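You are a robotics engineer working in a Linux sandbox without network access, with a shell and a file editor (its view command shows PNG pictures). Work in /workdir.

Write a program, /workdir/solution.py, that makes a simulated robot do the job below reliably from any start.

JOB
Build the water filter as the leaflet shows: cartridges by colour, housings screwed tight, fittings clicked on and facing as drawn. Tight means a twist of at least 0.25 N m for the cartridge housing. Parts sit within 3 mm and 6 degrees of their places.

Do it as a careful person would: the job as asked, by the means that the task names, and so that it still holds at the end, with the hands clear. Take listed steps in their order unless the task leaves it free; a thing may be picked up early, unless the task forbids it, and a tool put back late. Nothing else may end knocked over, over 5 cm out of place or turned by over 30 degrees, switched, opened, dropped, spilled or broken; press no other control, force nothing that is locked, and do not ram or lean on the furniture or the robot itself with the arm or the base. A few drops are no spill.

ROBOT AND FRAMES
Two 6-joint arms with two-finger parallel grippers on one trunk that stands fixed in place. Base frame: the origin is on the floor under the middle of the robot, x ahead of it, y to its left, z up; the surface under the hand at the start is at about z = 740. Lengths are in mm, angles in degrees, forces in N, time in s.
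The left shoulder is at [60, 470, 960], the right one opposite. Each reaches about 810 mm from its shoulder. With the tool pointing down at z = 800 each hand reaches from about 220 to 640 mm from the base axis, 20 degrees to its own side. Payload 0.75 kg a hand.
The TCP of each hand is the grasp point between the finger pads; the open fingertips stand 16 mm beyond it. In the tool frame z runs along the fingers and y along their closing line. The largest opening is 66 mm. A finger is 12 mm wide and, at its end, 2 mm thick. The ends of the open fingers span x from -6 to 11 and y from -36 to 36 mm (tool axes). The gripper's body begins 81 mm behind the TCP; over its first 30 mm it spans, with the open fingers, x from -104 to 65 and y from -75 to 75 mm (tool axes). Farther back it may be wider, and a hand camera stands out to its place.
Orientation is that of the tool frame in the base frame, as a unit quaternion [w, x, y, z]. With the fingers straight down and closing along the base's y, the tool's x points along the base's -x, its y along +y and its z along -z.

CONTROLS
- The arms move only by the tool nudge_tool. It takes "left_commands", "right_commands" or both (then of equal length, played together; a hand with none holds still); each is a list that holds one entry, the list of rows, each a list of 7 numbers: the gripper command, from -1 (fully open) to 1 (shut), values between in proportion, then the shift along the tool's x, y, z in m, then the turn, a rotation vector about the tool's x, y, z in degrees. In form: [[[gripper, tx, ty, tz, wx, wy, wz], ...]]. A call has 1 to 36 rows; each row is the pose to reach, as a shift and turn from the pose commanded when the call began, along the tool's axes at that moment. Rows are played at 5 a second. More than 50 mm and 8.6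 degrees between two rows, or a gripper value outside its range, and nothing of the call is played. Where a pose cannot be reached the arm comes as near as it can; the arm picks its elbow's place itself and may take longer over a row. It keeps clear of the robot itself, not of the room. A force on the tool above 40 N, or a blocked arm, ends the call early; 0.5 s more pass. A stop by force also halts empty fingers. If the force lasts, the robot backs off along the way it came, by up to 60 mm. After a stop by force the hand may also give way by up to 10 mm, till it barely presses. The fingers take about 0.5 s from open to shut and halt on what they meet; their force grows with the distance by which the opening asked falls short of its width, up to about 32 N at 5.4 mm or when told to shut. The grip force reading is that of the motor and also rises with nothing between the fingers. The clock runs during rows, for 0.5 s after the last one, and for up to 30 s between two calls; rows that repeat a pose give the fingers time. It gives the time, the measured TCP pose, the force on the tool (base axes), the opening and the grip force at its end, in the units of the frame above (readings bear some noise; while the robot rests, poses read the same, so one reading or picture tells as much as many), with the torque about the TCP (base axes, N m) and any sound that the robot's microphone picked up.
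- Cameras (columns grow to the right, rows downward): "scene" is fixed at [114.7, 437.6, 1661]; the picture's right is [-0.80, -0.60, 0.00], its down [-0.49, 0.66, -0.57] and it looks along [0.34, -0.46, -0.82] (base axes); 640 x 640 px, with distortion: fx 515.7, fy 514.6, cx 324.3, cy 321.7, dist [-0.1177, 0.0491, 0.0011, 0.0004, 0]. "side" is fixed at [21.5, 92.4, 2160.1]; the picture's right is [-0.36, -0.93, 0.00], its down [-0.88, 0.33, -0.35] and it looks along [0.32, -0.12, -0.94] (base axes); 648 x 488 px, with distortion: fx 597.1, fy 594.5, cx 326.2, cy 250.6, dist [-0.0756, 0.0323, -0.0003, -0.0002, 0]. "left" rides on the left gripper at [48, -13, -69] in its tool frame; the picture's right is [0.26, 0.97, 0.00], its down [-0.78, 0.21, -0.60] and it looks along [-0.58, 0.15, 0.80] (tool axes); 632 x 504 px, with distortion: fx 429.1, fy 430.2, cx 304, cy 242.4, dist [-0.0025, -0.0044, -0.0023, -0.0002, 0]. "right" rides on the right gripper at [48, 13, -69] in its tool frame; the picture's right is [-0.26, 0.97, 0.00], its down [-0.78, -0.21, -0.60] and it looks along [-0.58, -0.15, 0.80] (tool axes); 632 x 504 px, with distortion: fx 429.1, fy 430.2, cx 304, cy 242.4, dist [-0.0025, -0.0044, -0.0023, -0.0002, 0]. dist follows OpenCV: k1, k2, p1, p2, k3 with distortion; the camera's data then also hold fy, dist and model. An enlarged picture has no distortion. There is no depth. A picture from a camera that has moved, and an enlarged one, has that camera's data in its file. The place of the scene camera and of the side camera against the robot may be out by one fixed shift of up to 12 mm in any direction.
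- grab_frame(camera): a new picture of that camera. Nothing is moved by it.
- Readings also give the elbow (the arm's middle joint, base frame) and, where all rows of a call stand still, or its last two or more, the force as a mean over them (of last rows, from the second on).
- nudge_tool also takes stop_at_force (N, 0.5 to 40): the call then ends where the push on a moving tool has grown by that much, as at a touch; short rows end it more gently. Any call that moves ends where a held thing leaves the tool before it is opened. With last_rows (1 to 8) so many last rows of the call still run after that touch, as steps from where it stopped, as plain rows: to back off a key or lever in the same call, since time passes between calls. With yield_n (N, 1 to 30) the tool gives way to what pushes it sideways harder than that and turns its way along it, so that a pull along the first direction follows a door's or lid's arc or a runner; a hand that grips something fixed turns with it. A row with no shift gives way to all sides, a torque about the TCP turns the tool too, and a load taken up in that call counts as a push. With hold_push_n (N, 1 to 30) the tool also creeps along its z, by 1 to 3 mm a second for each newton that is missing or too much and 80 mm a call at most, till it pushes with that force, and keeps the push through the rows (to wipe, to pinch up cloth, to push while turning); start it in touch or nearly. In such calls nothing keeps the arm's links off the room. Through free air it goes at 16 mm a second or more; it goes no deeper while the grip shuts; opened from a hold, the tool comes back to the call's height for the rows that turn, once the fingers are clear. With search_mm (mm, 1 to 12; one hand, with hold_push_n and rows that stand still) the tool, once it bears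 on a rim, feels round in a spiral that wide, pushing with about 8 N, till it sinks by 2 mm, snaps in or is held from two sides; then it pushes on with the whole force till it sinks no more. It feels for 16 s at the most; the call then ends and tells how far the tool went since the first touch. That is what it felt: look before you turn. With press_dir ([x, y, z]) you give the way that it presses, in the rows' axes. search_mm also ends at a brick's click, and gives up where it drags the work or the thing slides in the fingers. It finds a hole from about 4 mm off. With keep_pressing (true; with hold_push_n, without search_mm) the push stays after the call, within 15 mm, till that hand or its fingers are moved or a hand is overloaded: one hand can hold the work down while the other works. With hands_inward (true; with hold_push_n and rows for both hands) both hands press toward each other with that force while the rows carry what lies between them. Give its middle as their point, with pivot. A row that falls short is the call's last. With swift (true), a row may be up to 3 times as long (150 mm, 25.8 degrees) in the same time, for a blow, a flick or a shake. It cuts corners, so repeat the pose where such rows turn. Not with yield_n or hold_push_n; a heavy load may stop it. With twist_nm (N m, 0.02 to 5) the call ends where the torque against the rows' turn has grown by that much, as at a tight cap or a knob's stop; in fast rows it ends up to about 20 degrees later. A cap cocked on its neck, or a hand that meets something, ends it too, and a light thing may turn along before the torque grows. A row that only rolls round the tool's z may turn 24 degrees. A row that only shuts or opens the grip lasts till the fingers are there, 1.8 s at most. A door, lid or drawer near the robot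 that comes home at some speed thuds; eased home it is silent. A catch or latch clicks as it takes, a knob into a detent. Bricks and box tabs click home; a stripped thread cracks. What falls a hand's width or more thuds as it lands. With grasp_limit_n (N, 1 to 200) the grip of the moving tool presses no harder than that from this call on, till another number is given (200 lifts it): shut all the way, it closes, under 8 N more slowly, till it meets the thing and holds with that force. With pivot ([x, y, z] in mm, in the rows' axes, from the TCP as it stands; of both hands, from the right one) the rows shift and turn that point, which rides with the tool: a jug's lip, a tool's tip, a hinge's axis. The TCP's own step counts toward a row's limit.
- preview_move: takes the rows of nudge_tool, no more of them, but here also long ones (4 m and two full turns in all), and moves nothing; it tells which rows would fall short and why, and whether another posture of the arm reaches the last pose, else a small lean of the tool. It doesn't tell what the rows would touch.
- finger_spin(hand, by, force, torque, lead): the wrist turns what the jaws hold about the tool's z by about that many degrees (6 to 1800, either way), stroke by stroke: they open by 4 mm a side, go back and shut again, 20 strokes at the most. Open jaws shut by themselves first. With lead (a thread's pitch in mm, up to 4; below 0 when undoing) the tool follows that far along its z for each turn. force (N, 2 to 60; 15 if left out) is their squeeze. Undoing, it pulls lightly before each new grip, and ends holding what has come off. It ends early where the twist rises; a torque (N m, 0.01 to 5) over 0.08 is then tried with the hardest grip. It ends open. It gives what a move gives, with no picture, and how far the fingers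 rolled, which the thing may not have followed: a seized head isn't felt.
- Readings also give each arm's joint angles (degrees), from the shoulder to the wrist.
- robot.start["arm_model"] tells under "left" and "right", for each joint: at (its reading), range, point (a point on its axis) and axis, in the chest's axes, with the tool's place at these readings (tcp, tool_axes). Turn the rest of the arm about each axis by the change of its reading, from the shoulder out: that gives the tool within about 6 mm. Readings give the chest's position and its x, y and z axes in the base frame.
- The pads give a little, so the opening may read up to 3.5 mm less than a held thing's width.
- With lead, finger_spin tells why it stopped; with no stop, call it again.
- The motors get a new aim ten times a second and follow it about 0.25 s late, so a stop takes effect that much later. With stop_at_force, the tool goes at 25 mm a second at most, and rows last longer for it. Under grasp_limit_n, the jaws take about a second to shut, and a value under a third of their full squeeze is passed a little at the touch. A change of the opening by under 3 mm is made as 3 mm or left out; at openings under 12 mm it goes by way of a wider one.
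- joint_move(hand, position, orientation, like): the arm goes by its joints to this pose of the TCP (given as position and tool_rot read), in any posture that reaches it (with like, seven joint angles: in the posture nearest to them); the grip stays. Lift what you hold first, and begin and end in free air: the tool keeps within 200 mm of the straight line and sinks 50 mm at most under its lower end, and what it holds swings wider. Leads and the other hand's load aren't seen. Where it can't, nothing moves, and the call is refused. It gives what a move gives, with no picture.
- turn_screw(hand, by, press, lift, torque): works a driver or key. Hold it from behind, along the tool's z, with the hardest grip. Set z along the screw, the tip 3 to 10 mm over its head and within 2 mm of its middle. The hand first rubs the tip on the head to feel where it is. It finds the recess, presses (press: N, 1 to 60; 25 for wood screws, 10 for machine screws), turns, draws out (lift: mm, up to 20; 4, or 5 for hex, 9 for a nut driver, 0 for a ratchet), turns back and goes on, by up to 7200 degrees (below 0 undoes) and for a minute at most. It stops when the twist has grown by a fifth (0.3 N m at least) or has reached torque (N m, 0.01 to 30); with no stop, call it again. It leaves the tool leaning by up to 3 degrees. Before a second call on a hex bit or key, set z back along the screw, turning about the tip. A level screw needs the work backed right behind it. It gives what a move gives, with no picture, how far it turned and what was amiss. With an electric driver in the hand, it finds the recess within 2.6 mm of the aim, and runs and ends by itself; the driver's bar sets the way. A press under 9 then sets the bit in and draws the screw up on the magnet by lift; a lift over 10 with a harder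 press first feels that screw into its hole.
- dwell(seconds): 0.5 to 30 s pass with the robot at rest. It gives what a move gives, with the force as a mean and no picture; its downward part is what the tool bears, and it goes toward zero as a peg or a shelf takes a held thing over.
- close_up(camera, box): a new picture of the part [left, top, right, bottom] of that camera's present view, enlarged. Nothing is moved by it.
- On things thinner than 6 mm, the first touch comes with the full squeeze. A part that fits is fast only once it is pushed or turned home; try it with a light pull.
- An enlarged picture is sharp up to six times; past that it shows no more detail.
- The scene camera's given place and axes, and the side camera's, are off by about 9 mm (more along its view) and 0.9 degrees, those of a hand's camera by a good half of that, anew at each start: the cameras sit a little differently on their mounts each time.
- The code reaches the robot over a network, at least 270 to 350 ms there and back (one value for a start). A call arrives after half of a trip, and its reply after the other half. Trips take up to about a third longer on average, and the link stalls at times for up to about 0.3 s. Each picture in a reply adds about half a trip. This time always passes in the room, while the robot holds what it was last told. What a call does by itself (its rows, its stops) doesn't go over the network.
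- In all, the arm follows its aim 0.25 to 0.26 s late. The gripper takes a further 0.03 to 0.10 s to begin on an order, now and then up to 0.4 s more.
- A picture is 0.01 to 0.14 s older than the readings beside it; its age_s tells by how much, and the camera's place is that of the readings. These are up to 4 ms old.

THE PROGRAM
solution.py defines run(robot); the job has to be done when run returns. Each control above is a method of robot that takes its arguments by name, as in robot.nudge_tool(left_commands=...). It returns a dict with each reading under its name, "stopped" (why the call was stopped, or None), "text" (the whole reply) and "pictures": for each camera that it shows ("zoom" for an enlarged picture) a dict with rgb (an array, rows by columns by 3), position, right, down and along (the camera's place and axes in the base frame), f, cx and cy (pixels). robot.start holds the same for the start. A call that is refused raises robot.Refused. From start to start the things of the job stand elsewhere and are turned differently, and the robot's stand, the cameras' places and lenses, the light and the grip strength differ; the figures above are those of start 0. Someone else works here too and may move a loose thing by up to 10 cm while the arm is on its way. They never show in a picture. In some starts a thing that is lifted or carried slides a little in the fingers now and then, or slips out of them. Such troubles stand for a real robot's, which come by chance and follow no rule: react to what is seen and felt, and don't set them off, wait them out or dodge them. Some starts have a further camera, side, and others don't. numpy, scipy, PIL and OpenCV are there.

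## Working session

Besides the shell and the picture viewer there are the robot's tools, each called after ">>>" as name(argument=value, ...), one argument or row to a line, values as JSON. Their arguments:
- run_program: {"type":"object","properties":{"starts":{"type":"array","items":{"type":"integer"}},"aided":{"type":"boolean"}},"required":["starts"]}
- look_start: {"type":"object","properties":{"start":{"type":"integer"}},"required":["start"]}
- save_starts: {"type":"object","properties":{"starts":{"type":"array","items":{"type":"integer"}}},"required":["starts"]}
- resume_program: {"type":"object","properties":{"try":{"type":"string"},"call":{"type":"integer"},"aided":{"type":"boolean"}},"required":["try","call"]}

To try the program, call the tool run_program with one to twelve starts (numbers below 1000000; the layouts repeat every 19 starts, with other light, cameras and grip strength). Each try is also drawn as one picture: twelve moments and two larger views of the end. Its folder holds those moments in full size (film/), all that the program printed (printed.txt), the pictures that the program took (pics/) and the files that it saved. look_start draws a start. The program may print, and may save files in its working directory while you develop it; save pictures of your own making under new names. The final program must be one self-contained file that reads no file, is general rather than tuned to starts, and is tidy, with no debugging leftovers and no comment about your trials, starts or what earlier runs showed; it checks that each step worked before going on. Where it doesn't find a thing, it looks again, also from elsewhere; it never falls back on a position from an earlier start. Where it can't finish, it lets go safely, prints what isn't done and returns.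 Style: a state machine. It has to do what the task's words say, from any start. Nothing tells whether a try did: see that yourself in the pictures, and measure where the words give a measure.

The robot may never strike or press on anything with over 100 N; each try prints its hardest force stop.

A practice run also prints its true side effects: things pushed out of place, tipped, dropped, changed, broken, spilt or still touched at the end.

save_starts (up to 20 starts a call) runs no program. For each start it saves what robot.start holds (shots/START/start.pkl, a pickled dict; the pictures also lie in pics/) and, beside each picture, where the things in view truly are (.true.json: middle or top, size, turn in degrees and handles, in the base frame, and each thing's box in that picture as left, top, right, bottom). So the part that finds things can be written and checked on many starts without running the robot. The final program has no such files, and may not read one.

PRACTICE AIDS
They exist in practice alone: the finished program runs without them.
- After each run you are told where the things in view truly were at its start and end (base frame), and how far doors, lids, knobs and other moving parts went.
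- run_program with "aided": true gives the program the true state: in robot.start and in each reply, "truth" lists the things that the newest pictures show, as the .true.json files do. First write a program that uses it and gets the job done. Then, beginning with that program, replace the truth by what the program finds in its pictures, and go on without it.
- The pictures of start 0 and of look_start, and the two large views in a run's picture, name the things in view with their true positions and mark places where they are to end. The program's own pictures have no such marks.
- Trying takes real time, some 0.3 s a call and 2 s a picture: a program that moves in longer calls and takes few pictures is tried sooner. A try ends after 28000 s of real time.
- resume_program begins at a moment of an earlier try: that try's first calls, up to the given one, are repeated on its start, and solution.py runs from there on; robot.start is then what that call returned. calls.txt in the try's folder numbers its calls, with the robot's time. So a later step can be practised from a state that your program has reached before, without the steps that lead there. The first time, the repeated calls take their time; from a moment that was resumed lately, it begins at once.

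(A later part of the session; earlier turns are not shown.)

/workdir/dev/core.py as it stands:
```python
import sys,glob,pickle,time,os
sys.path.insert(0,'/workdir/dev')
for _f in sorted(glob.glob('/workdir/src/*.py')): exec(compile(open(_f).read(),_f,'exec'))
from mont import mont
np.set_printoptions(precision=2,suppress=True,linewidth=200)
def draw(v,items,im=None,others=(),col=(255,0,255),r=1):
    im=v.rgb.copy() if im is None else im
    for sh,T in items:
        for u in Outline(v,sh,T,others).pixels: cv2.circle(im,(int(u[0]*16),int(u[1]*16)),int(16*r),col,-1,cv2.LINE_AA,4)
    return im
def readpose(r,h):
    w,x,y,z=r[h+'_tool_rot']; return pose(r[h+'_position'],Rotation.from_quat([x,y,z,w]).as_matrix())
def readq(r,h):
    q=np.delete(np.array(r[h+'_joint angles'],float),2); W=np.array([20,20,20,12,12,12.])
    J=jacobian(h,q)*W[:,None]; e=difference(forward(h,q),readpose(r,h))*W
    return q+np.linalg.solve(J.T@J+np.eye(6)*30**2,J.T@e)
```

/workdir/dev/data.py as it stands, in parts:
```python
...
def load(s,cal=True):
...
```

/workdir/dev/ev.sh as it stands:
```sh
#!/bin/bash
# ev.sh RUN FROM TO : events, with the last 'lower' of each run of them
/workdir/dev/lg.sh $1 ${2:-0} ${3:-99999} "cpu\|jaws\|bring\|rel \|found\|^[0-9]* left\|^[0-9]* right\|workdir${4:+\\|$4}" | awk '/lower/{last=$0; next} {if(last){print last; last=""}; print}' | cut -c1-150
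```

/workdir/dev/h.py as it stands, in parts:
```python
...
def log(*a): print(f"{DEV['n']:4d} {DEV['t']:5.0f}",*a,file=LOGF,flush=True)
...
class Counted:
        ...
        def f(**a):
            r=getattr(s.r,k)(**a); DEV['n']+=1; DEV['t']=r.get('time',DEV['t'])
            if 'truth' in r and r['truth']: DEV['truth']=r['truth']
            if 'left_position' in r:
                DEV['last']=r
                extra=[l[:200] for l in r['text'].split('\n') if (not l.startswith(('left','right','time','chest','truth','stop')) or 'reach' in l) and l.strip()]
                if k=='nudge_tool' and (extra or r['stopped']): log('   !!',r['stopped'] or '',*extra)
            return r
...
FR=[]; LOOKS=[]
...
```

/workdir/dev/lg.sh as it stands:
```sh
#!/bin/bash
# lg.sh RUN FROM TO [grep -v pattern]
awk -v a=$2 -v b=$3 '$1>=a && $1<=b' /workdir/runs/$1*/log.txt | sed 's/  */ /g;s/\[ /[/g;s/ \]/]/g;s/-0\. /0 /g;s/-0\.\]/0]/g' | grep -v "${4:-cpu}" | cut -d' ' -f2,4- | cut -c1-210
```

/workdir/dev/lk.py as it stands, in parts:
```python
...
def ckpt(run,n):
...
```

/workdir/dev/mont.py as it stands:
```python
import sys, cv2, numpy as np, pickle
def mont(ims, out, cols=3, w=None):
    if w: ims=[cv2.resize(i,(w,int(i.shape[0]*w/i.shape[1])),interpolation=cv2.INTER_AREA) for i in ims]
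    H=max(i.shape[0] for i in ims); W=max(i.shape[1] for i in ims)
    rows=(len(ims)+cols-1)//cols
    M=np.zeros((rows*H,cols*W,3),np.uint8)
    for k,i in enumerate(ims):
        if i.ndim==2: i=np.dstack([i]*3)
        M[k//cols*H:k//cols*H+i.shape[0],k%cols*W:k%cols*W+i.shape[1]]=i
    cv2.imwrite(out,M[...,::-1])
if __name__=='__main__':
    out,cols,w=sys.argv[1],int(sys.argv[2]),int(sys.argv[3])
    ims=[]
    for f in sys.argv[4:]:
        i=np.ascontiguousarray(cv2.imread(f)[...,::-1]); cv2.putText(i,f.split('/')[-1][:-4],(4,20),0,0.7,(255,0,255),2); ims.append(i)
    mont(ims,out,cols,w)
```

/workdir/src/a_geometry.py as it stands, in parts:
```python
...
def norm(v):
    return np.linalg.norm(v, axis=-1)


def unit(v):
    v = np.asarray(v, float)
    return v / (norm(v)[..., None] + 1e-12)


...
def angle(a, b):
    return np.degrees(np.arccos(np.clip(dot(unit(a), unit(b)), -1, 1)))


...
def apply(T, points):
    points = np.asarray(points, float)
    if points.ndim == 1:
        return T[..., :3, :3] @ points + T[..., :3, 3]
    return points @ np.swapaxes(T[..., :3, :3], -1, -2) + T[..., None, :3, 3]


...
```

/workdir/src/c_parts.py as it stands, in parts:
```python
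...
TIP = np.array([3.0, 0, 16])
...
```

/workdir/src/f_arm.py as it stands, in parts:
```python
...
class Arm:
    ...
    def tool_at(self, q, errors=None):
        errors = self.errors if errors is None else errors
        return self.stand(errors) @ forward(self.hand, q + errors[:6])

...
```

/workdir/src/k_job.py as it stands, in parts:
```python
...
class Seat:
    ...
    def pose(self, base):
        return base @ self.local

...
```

```bash
cd /workdir && A=runs/042_start37; B=runs/042_start46; python3 dev/mont.py v/m.png 3 600 $A/p0133look_seal.jpg $A/p0144chk_seal.jpg $A/p0167chk_seal.jpg $B/p0120look_seal.jpg $B/p0128chk_seal.jpg $B/p0201chk_seal.jpg; grep -h "check seal\|poised\|TRANSFER seal" runs/042_start3[34]/log.txt | sed 's/  */ /g' | cut -c1-110
```

```text
 71 198 TRANSFER seal left from [574. 369. 768.] tilt 0 lean 25 w 6 -> SEAT [486. -40. 789.] tilt 0 lean 25 co
 86 230 poised [-1.2 -1.3 1.2 -0. -0.1 -0.1] 6 [ 1.2 -2.3 6.1]
 89 234 check seal False q1.00 s0.41 [-0. -0.6 8.2 16.7 -7.6 -1. ]
 96 246 check seal True q1.00 s0.39 [ 0. 0.2 0. 0.1 0. -0. ]
 96 246 TRANSFER seal left from [586. 302. 766.] tilt 0 lean 15 w 6 -> SEAT [487. 44. 789.] tilt 0 lean 15 cos
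 112 278 poised [ 0.1 -0.3 -0.2 0.1 0.5 0.4] 7 [-1. 0.7 3.5]
 115 282 check seal True q0.95 s0.22 [-0. -0.8 -0.3 -0.1 0.2 -0. ]
 115 282 TRANSFER seal left from [564. 436. 767.] tilt 0 lean 0 w 6 -> SEAT [488. 128. 789.] tilt 0 lean 0 cos
 132 318 poised [-0.7 -1.1 2.5 -0.1 0.1 -0.1] 7 [ 1.8 -1.4 2.3]
 135 322 check seal False q1.00 s0.52 [ 0.2 0. 7.1 6.8 -12. 0.9]
 142 334 check seal True q0.97 s0.45 [ 0.4 0.1 -0.3 0.3 -0.5 -0. ]
 72 201 TRANSFER seal left from [554. 269. 766.] tilt 0 lean 45 w 6 -> SEAT [562. -73. 789.] tilt 0 lean 45 co
 93 248 poised [-0.6 0.4 -1.1 -0. 0. 0.1] 10 [-8.8 8.8 2.3]
 96 252 check seal False q0.99 s0.57 [ -0.6 0.2 9.9 -1.4 -17.9 -1.8]
 103 265 check seal False q1.00 s0.68 [ -0.1 0.3 8.7 -12.6 -8.2 -3.7]
 110 278 check seal True q0.98 s0.41 [ 0.2 -0.4 0.1 0.3 0.1 -0. ]
 110 278 TRANSFER seal left from [572. 203. 766.] tilt 0 lean 5 w 6 -> table [340. -8. 743.] tilt 0 lean 5 cos
 127 318 TRANSFER seal right from [340. -9. 744.] tilt 0 lean 10 w 6 -> SEAT [ 560. -157. 789.] tilt 0 lean 10
 148 373 poised [ 0.6 -0.3 -0.8 -0.2 -0. 0. ] 6 [-0.1 0.1 2.3]
 151 378 check seal True q0.98 s0.49 [ 0.1 0. 0. 0.1 -0.2 -0. ]
 151 378 TRANSFER seal left from [590. 138. 766.] tilt 0 lean 20 w 6 -> table [340. -8. 743.] tilt 0 lean 20 c
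 173 427 TRANSFER seal right from [345. -13. 744.] tilt 0 lean 0 w 6 -> SEAT [ 558. -241. 789.] tilt 0 lean 0 
 198 482 poised [-1.1 1.4 -3.1 0.1 0.3 0.2] 11 [-3.4 -1.5 0.7]
 201 487 check seal False q0.98 s0.66 [ -0.8 0.5 10.5 -15.6 -14.4 -0.1]
 208 499 check seal True q0.98 s0.47 [ 0.1 -0.5 0.2 -0.2 0.2 -0. ]
```

View /workdir/v/m.png

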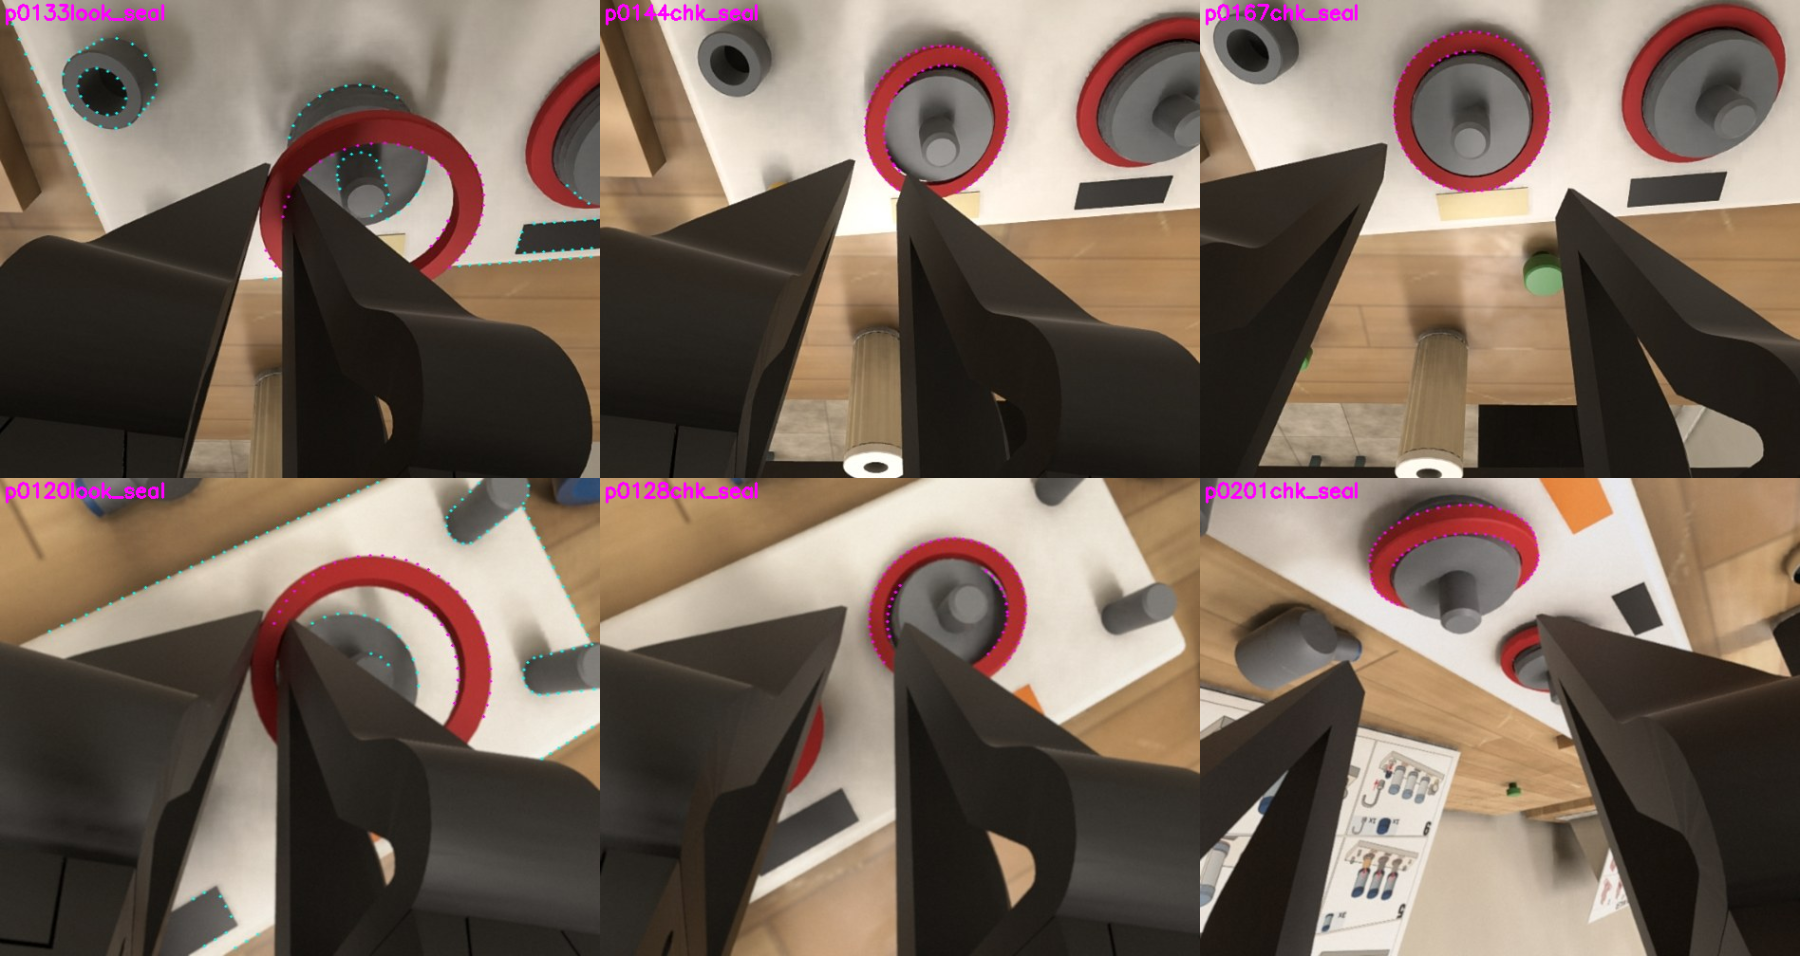

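```bash
cd /workdir/dev && cat > t8.py <<'E'
from lk import *
import re
for run in ('042_start37','042_start46','042_start33','042_start34'):
    cs=sorted(glob.glob(f'/workdir/runs/{run}*/c0*.pkl')); arms,W,seats=ckpt(run,int(cs[0][-8:-4])); FR=pickle.load(open(f'/workdir/runs/{run}/fr.pkl','rb'))
    lines=[l for l in open(f'/workdir/runs/{run}/log.txt') if 'check seal' in l or 'PRESS' in l]
    for i,l in enumerate(lines):
        if 'PRESS' in l:
            a,b=int(l.split()[0]),int(lines[i+1].split()[0]); d=np.array(re.findall(r'\[(.*)\]',lines[i-1])[0].split(),float)
            fs=[f for f in FR if a<f[1]<=b]; tips=[apply(arms[f[0]].tool_at(f[6]),TIP) for f in fs]; k=np.argmin([t[2] for t in tips]); T=arms[fs[k][0]].tool_at(fs[k][6])
            P=min((s.pose(W.base.pose) for s in seats[:3]),key=lambda P:norm(P[:3,3]-tips[k])); high=unit(np.array([-d[4],d[3],0]))
            e=tips[k]-P[:3,3]
            print(run[-2:],a,'z',d[2],'tilt',norm(d[3:5]).round(),'high-vs-closing',angle(high,T[:3,1]).round(),'high.toolx',(high@T[:3,0]).round(1),'lean',angle(T[:3,2],-Z).round(),'tip y,x,z',np.array([e@T[:3,1],e@unit(np.cross(T[:3,1],-Z)),e[2]]).round(1),'F',fs[k][8],'->',lines[i+1].split()[4],re.findall(r'\[(.*)\]',lines[i+1])[0].split()[2])
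E
python3 t8.py
```

```text
37 144 z 7.9 tilt 18.0 high-vs-closing 134.0 high.toolx -0.7 lean 1.0 tip y,x,z [ 1.8  2.  12.8] F [-6.8  7.4  8.4] -> False 8.2
37 151 z 8.2 tilt 14.0 high-vs-closing 100.0 high.toolx -1.0 lean 0.0 tip y,x,z [ 1.6  0.9 12.4] F [ 0.7 -0.8  9.6] -> False 7.
37 158 z 7.0 tilt 13.0 high-vs-closing 87.0 high.toolx -1.0 lean 0.0 tip y,x,z [ 0.8  1.8 11.4] F [ 2.7 -1.8  8.5] -> False 6.3
46 128 z 9.4 tilt 22.0 high-vs-closing 2.0 high.toolx 0.0 lean 40.0 tip y,x,z [0.6 0.1 9.4] F [-7.1  9.3  4.8] -> False 11.1
46 137 z 11.1 tilt 24.0 high-vs-closing 3.0 high.toolx 0.1 lean 40.0 tip y,x,z [0.5 1.  9.5] F [-0.2 -2.   4.6] -> False 10.9
46 144 z 10.9 tilt 24.0 high-vs-closing 2.0 high.toolx 0.0 lean 40.0 tip y,x,z [0.7 0.8 9.4] F [-6.5 10.2  5.1] -> False 10.7
46 180 z 8.0 tilt 15.0 high-vs-closing 146.0 high.toolx 0.5 lean 31.0 tip y,x,z [-2.4 -3.8 14.9] F [-0.3 -1.4 11.6] -> False 6.7
46 187 z 6.7 tilt 14.0 high-vs-closing 95.0 high.toolx 0.9 lean 31.0 tip y,x,z [-2.  -2.6 14.8] F [-3.6 -3.4 11.2] -> False 5.9
46 194 z 5.9 tilt 13.0 high-vs-closing 93.0 high.toolx 0.9 lean 31.0 tip y,x,z [-1.5 -2.7 14.2] F [-0.5  0.1  9. ] -> False 5.5
33 89 z 8.2 tilt 18.0 high-vs-closing 134.0 high.toolx -0.7 lean 25.0 tip y,x,z [-0.5 -0.   7.3] F [-2.   2.6  5.2] -> True 0.
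33 135 z 7.1 tilt 14.0 high-vs-closing 100.0 high.toolx 1.0 lean 0.0 tip y,x,z [-1.2  0.5  4.8] F [ 2.1 -1.   2.3] -> True -0.3
34 96 z 9.9 tilt 18.0 high-vs-closing 148.0 high.toolx 0.4 lean 46.0 tip y,x,z [-0.5  3.8 16.8] F [-8.8  9.6  9. ] -> False 8.7
34 103 z 8.7 tilt 15.0 high-vs-closing 95.0 high.toolx 0.7 lean 46.0 tip y,x,z [0.4 2.6 9.5] F [-2.5  2.5  2.6] -> True 0.1
34 201 z 10.5 tilt 21.0 high-vs-closing 164.0 high.toolx 0.3 lean 1.0 tip y,x,z [0.2 0.1 4.9] F [1.1 0.3 5.4] -> True 0.2
```

```bash
cd /workdir && n=$(grep -n "TRANSFER elbow" runs/042_start34/log.txt | head -1 | awk '{print $2}'); dev/ev.sh 042_start34 $n 1015 "collar\|host" | cut -c1-125
```

```text
721 check strainer True q0.97 s1.00 [0.2 0.3 0.2 0. 0.1 0]
721 TRANSFER elbow right from [382. -237. 753.] tilt 90 lean 40 w 31.0 -> table [389. 20. 740.] tilt 0 lean 50 cost 8.9
725 observe elbow q0.81 s0.91 n1 [-0.7 0.3 0.7 0.4 1.2 -0.4]
730 load elbow q0.87 s0.57 [0.1 0.2 -0.2 0.1 0 1.1] w 29.9
732 load elbow q0.56/0.59 s0.57 [-0.3 0.1 0.1 -0.1 0.4 0.] w 29.7
734 lower -3.0 F0.0 [0.5 1.9 0.9 0.4 0.1 0.] F [-7.3 -5.8 6.7] w 29.7
738 observe elbow q0.62 s0.96 n6 [1.7 2.2 0.6 0. 0. 0.7]
738 TRANSFER elbow left from [398. 26. 762.] tilt 0 lean 50 w 31.0 -> SEAT [586. -6. 770.] tilt 0 lean 50 cost 3.3
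742 observe elbow q0.74 s1.00 n1 [0.2 0.9 0 0.1 -0.2 -0.1]
747 load elbow q0.78 s0.86 [-0.7 -0.6 0.3 -0.2 0.6 0.1] w 29.9
749 load elbow q0.81 s0.87 [0 0 -0.3 0.3 0.2 0] w 29.9
753 load elbow q0.82 s0.87 [0 0. 0 -0.1 -0.1 0.] w 29.9
758 lower 10.6 F0.0 [0.8 0. 14.5 0. -0.1 -0.1] F [-2. 4.1 6.5] w 29.9
760 load elbow q0.82 s0.88 [0.2 -0.4 -0.1 -0.2 0.1 0.1] w 29.9
767 lower -2.0 F0.0 [0.6 -0.9 1. -0.4 -0.1 -0.1] F [-0.6 1.9 5.4] w 29.9
768 load elbow q0.78 s0.86 [-0.1 0.1 0. 0.1 0 0] w 29.9
769 lower -3.0 F12 [-0.2 -0.3 0.4 -0.3 0.3 -0.2] F [-2.3 3.4 15.8] w 29.9
770 !! heard: snap
770 lower -3.0 F17 [-0.7 0.1 -0.5 -0.2 0.4 -0.6] F [9. -4.5 21.9] w 29.9
778 locate q0.82 s0.67 [0 -0.4 -0.8 -0.1 0 -0.2] 
778 TRANSFER gauge right from [372. -160. 751.] tilt 96 lean 36 w 42.0 -> table [440. -652. 740.] tilt 0 lean 60 cost 8.1
783 observe gauge q0.77 s1.00 n1 [-0.2 0.3 0 -0.2 0.2 -0.3]
788 load gauge q0.81 s0.96 [0.4 -0.2 0. 0.5 0.6 -0.3] w 40.7
790 load gauge q0.87 s0.96 [0. 0.1 0. 0. 0 -0.1] w 40.7
792 lower -3.0 F0.0 [0.6 0 -0.8 0.1 0.1 0.2] F [-4.8 2.2 6.1] w 40.7
796 observe gauge q0.81 s1.00 n1 [1.5 -0.3 -0.4 0.1 -0.1 -0.7]
796 TRANSFER gauge right from [441. -652. 772.] tilt 0 lean 40 w 42.0 -> SEAT [526. -5. 770.] tilt 0 lean 40 cost 1.6
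799 observe gauge q0.53 s1.00 n5 [-0.9 -0.2 -0.1 0 0 0.1]
805 load gauge q0.62/0.63 s0.92 [-0.1 0.3 -0.1 0.2 -0.1 -0.1] w 40.5
808 load gauge q0.66/0.66 s0.92 [-0.2 0 0. 0.2 0.1 -0.1] w 40.5
811 load gauge q0.62/0.63 s0.91 [-0.1 -0.1 0 -0.2 0.1 0.1] w 40.5
813 lower 10.1 F0.0 [0.7 0.1 15.1 -0.3 -0.5 0.2] F [0.8 2.8 7.8] w 40.5
815 load gauge q0.66/0.66 s0.92 [-0.1 0 0. 0. 0.2 0] w 40.5
820 lower -2.0 F0.0 [0.4 0. 1.4 -0.2 0 0.2] F [-2.8 -3.8 4.9] w 40.5
821 load gauge q0.62/0.66 s0.92 [0.1 0 0.1 0. -0.2 0.] w 40.5
822 lower -3.0 F12 [0.3 0.1 1. 0 -0.4 0] F [1. 3. 16.5] w 40.5
823 !! heard: snap
823 lower -3.0 F17 [-0.4 -0.1 0.2 0. -0.2 -0.1] F [-0.8 -0.1 17.9] w 40.5
831 locate q0.75 s0.63 [-0.8 -0.2 0.4 0.2 0.1 -0.1] 
877 lower -2.0 F0.0 [0.5 0.3 0.4 0 -0.2 0] F [-10.6 -1.6 8.1] w 34.1
881 TRANSFER cap right from [690. -356. 752.] tilt 0 lean 25 w 29 -> table [440. -652. 740.] tilt 0 lean 25 cost 3.9
884 observe cap q0.71 s1.00 n5 [-0.4 -0.1 -0.3 0. 0 -10.]
890 load cap q0.82 s0.89 [0.6 0.1 0.4 0.1 0. 0] w 28.8
892 load cap q0.84 s0.89 [-0.1 0. -0.1 0 0 0] w 28.8
894 lower -3.0 F0.0 [0.7 0.3 -0.7 0.3 0. -0.1] F [-5.3 4.2 8.6] w 28.8
898 observe cap q0.70 s1.00 n5 [1.2 0.2 -0.3 0. 0. -40.]
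898 TRANSFER faucet right from [338. -360. 752.] tilt 96 lean 36 w 10.8 -> STAND [506. -480. 750.] tilt 0 lean 60 cost 8.6
901 observe faucet q0.62 s0.48 n11 [-1.1 -0.8 -1. -6.3 -2.9 1.3]
906 load faucet q0.71/0.75 s0.48 [-0.6 1.9 -2.4 0.3 2.6 1.6] w 9.9
908 load faucet q0.37/0.58 s0.75 [1.8 3. -2.4 2. -4. -1.3] w 9.9
910 load faucet q0.64/0.66 s0.73 [0 0.1 -0.5 -0.3 0 -0.3] w 9.9
913 lower 12.6 F0.0 [1.7 0.7 16. -0.1 -0.4 0.4] F [0.4 1.2 6.] w 9.9
915 load faucet q0.70/0.70 s0.72 [-0.4 -0.7 0.6 -0.6 -0.5 -2.2] w 9.9
917 lower 11.8 F0.0 [2.5 0.7 15.2 -0.3 -0.3 0.5] F [-0.3 0.7 6.5] w 9.9
919 load faucet q0.72/0.72 s0.73 [-0.2 -0.2 0.5 0. 0.2 -0.1] w 9.9
922 lower 7.9 F0.0 [3.5 0.4 14.8 -0.5 -0.2 0.7] F [-8.5 -2. 11.8] w 9.9
923 !! stopped in row 6 (right hand): it sank and bears again, or is held from two sides; the commanded pose is now the measu
923 SEEK [-4.1 4.4 -13.2]
924 lower -2.0 F0.0 [1.6 2.1 -1.2 0. -0.2 0.2] F [-6. -0.3 5.2] w 9.9
928 observe faucet q0.54 s0.48 n5 [10.3 -8.8 -1.7 -2.4 2. -20.2]
928 TRANSFER faucet right from [544. -471. 812.] tilt 7 lean 7 w 10.8 -> SEAT [582. -310. 779.] tilt 0 lean 0 cost 0.1
931 observe faucet q0.63 s0.84 n5 [-0.4 -6. 2.8 -0.7 -1.1 -11.7]
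937 load faucet q0.33/0.46 s0.66 [-0.8 0.8 0.1 0.6 -0.4 -0.2] w 9.9
939 load faucet q0.57/0.66 s0.37 [-2.3 -2.4 0.7 -0.7 2.5 0.1] w 9.9
941 load faucet q0.52/0.71 s0.39 [1.7 0.1 -0.2 -0.2 -2.8 0.] w 9.9
944 lower 8.5 F0.0 [1.7 1.8 13.8 0.3 -0.5 0.1] F [7.1 2.3 14.3] w 9.9
946 load faucet q0.75/0.76 s0.37 [-0.2 0.6 -0.4 0.4 0.5 0] w 9.9
953 lower -2.0 F0.0 [0.4 -1.2 1.7 -0.1 -0.1 0.] F [-0.3 -0.7 7.7] w 9.9
954 load faucet q0.79/0.79 s0.38 [-0.4 1.4 -0.7 1.1 0.5 0] w 9.9
958 lower -4.9 F24 [-0.3 -1.4 -5.4 -0.1 -0.1 0.] F [3.1 -0.3 22.6] w 9.9
959 !! heard: snap
959 lower -6.4 F24 [0.2 -1.6 -6.4 -0.1 -0.2 0.1] F [5.8 -0.1 25.6] w 9.9
967 locate q0.73 s0.32 [-0.8 0. 0.2 0.1 0 -0.1] 
967 TRANSFER cap right from [441. -652. 752.] tilt 0 lean 20 w 29 -> SEAT [522. -309. 779.] tilt 0 lean 20 cost 0.3
971 observe cap q0.70 s1.00 n5 [0.3 0. -0.1 0 0.1 0.]
977 load cap q0.89 s0.83 [0.2 -0.4 0.1 0. 0.1 0] w 28.2
979 load cap q0.90 s0.83 [-0.1 0 0 0 0. 0.] w 28.2
981 load cap q0.91 s0.83 [0 0 0. 0 0 0] w 28.2
986 lower -2.0 F0.0 [0.1 0.4 1. 0.2 -0.1 0.1] F [-4.8 -0.8 10.7] w 28.2
987 load cap q0.90 s0.83 [-0.1 -0.1 0. 0 0 0] w 28.2
988 lower -3.0 F12 [-0.1 0 0.9 0. -0.3 -0.1] F [-3.4 -1.3 18.4] w 28.2
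989 !! heard: snap
989 lower -3.0 F17 [-0.6 -0.4 0. -0.1 0 0] F [-1.2 0. 16.5] w 28.2
996 locate q0.80 s0.42 [-0.1 -0.4 -0.3 0.1 0. 0] 
2326 cap q0.86 s0.98 [0.2 -0.9 -0.9 -1.4 0.6 8.]
2326 faucet q0.67 s0.81 [0.2 -0.2 -0.8 0 0.1 -4.2]
2350 gauge q0.67 s0.95 [0.4 -0.5 -1.1 -0.7 -0.2 0.2]
2350 elbow q0.93 s0.78 [0.7 -0.1 -0.4 -0.1 -0.9 7.1]
2358 seated 19 mishaps 0
```

View /workdir/runs/042_start34/audit.jpg

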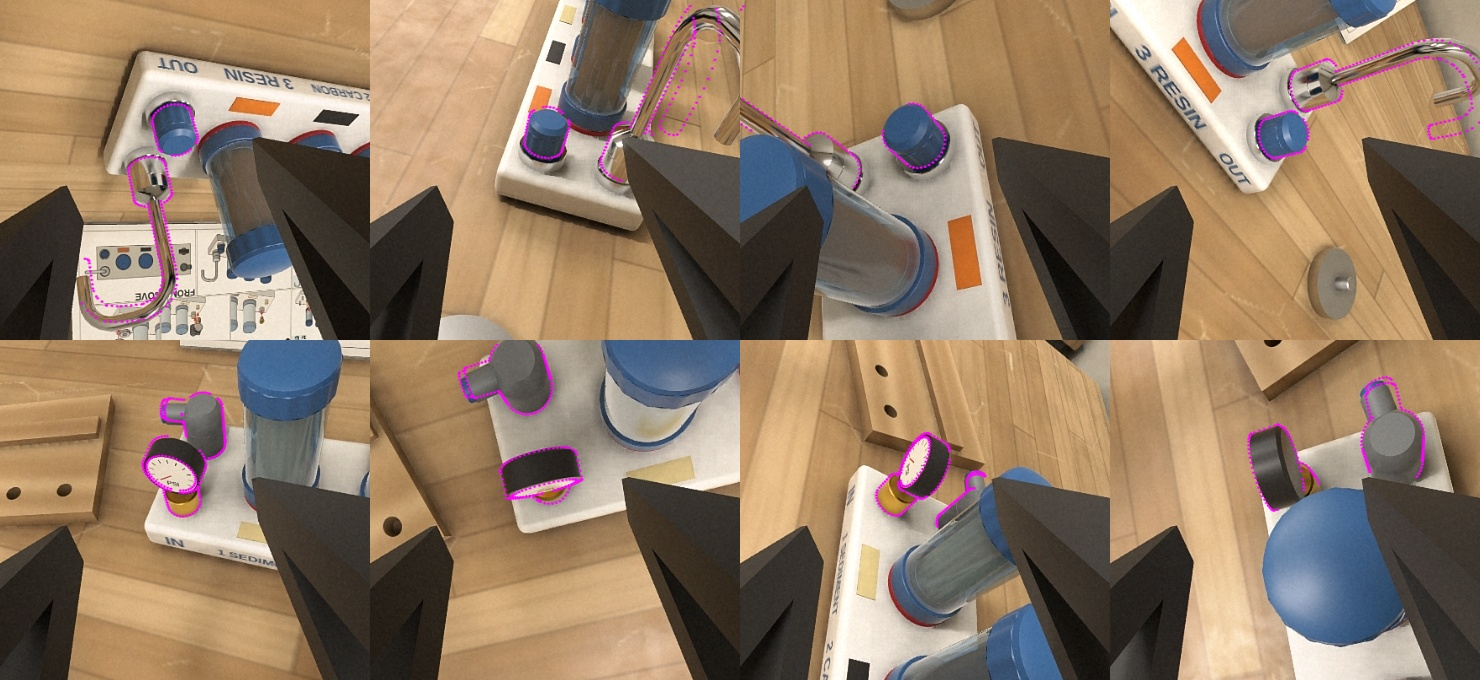

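```bash
cd /workdir && wc -l src/*.py && cat dev/build.sh && cat dev/cfg* 2>/dev/null; ls dev runs | head -80
```

```text
   176 src/a_geometry.py
   236 src/b_shapes.py
   161 src/c_parts.py
   170 src/d_vision.py
   173 src/e_search.py
   212 src/f_arm.py
   105 src/g_calibration.py
   183 src/h_world.py
   214 src/i_planner.py
   372 src/j_skills.py
   301 src/k_job.py
  2303 total
#!/bin/bash
# build.sh            -> final solution.py ; build.sh FILE.. -> sources + dev files
cd /workdir; cat src/*.py "$@" > solution.py; python3 -m py_compile solution.py && wc -l solution.py
{"mishaps":5}
dev:
build.sh
cal1.py
cal32.pkl
cal33.pkl
cal34.pkl
cal35.pkl
cal36.pkl
cal37.pkl
cal38.pkl
cal43.pkl
cal46.pkl
cal47.pkl
cfg.json
col.py
core.py
data.py
e1.py
e2.py
e3.py
e4.py
e5.py
e6.py
e7.py
e8.py
errfit.py
errs.py
ev.sh
fa.py
fb.pkl
fitbase.py
fitfaucet.py
fitparts.py
fr.py
fr2.py
h.py
kin0.py
last_solution.py
lg.sh
lk.py
mont.py
mos19.pkl
mos21.pkl
mos22.pkl
mos23.pkl
mos24.pkl
mos25.pkl
mos26.pkl
mos27.pkl
mos28.pkl
mos29.pkl
mos30.pkl
mos31.pkl
ortho.py
p1.py
par.sh
parts.pkl
sub.py
surv.py
t.py
t2.py
t3.py
t4.py
t5.py
t6.py
t7.py
t8.py
vis0.py
world32.pkl
world33.pkl
world34.pkl
world35.pkl
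world36.pkl
world37.pkl
world38.pkl
world43.pkl
world46.pkl
world47.pkl
x0.py
x1.py
```

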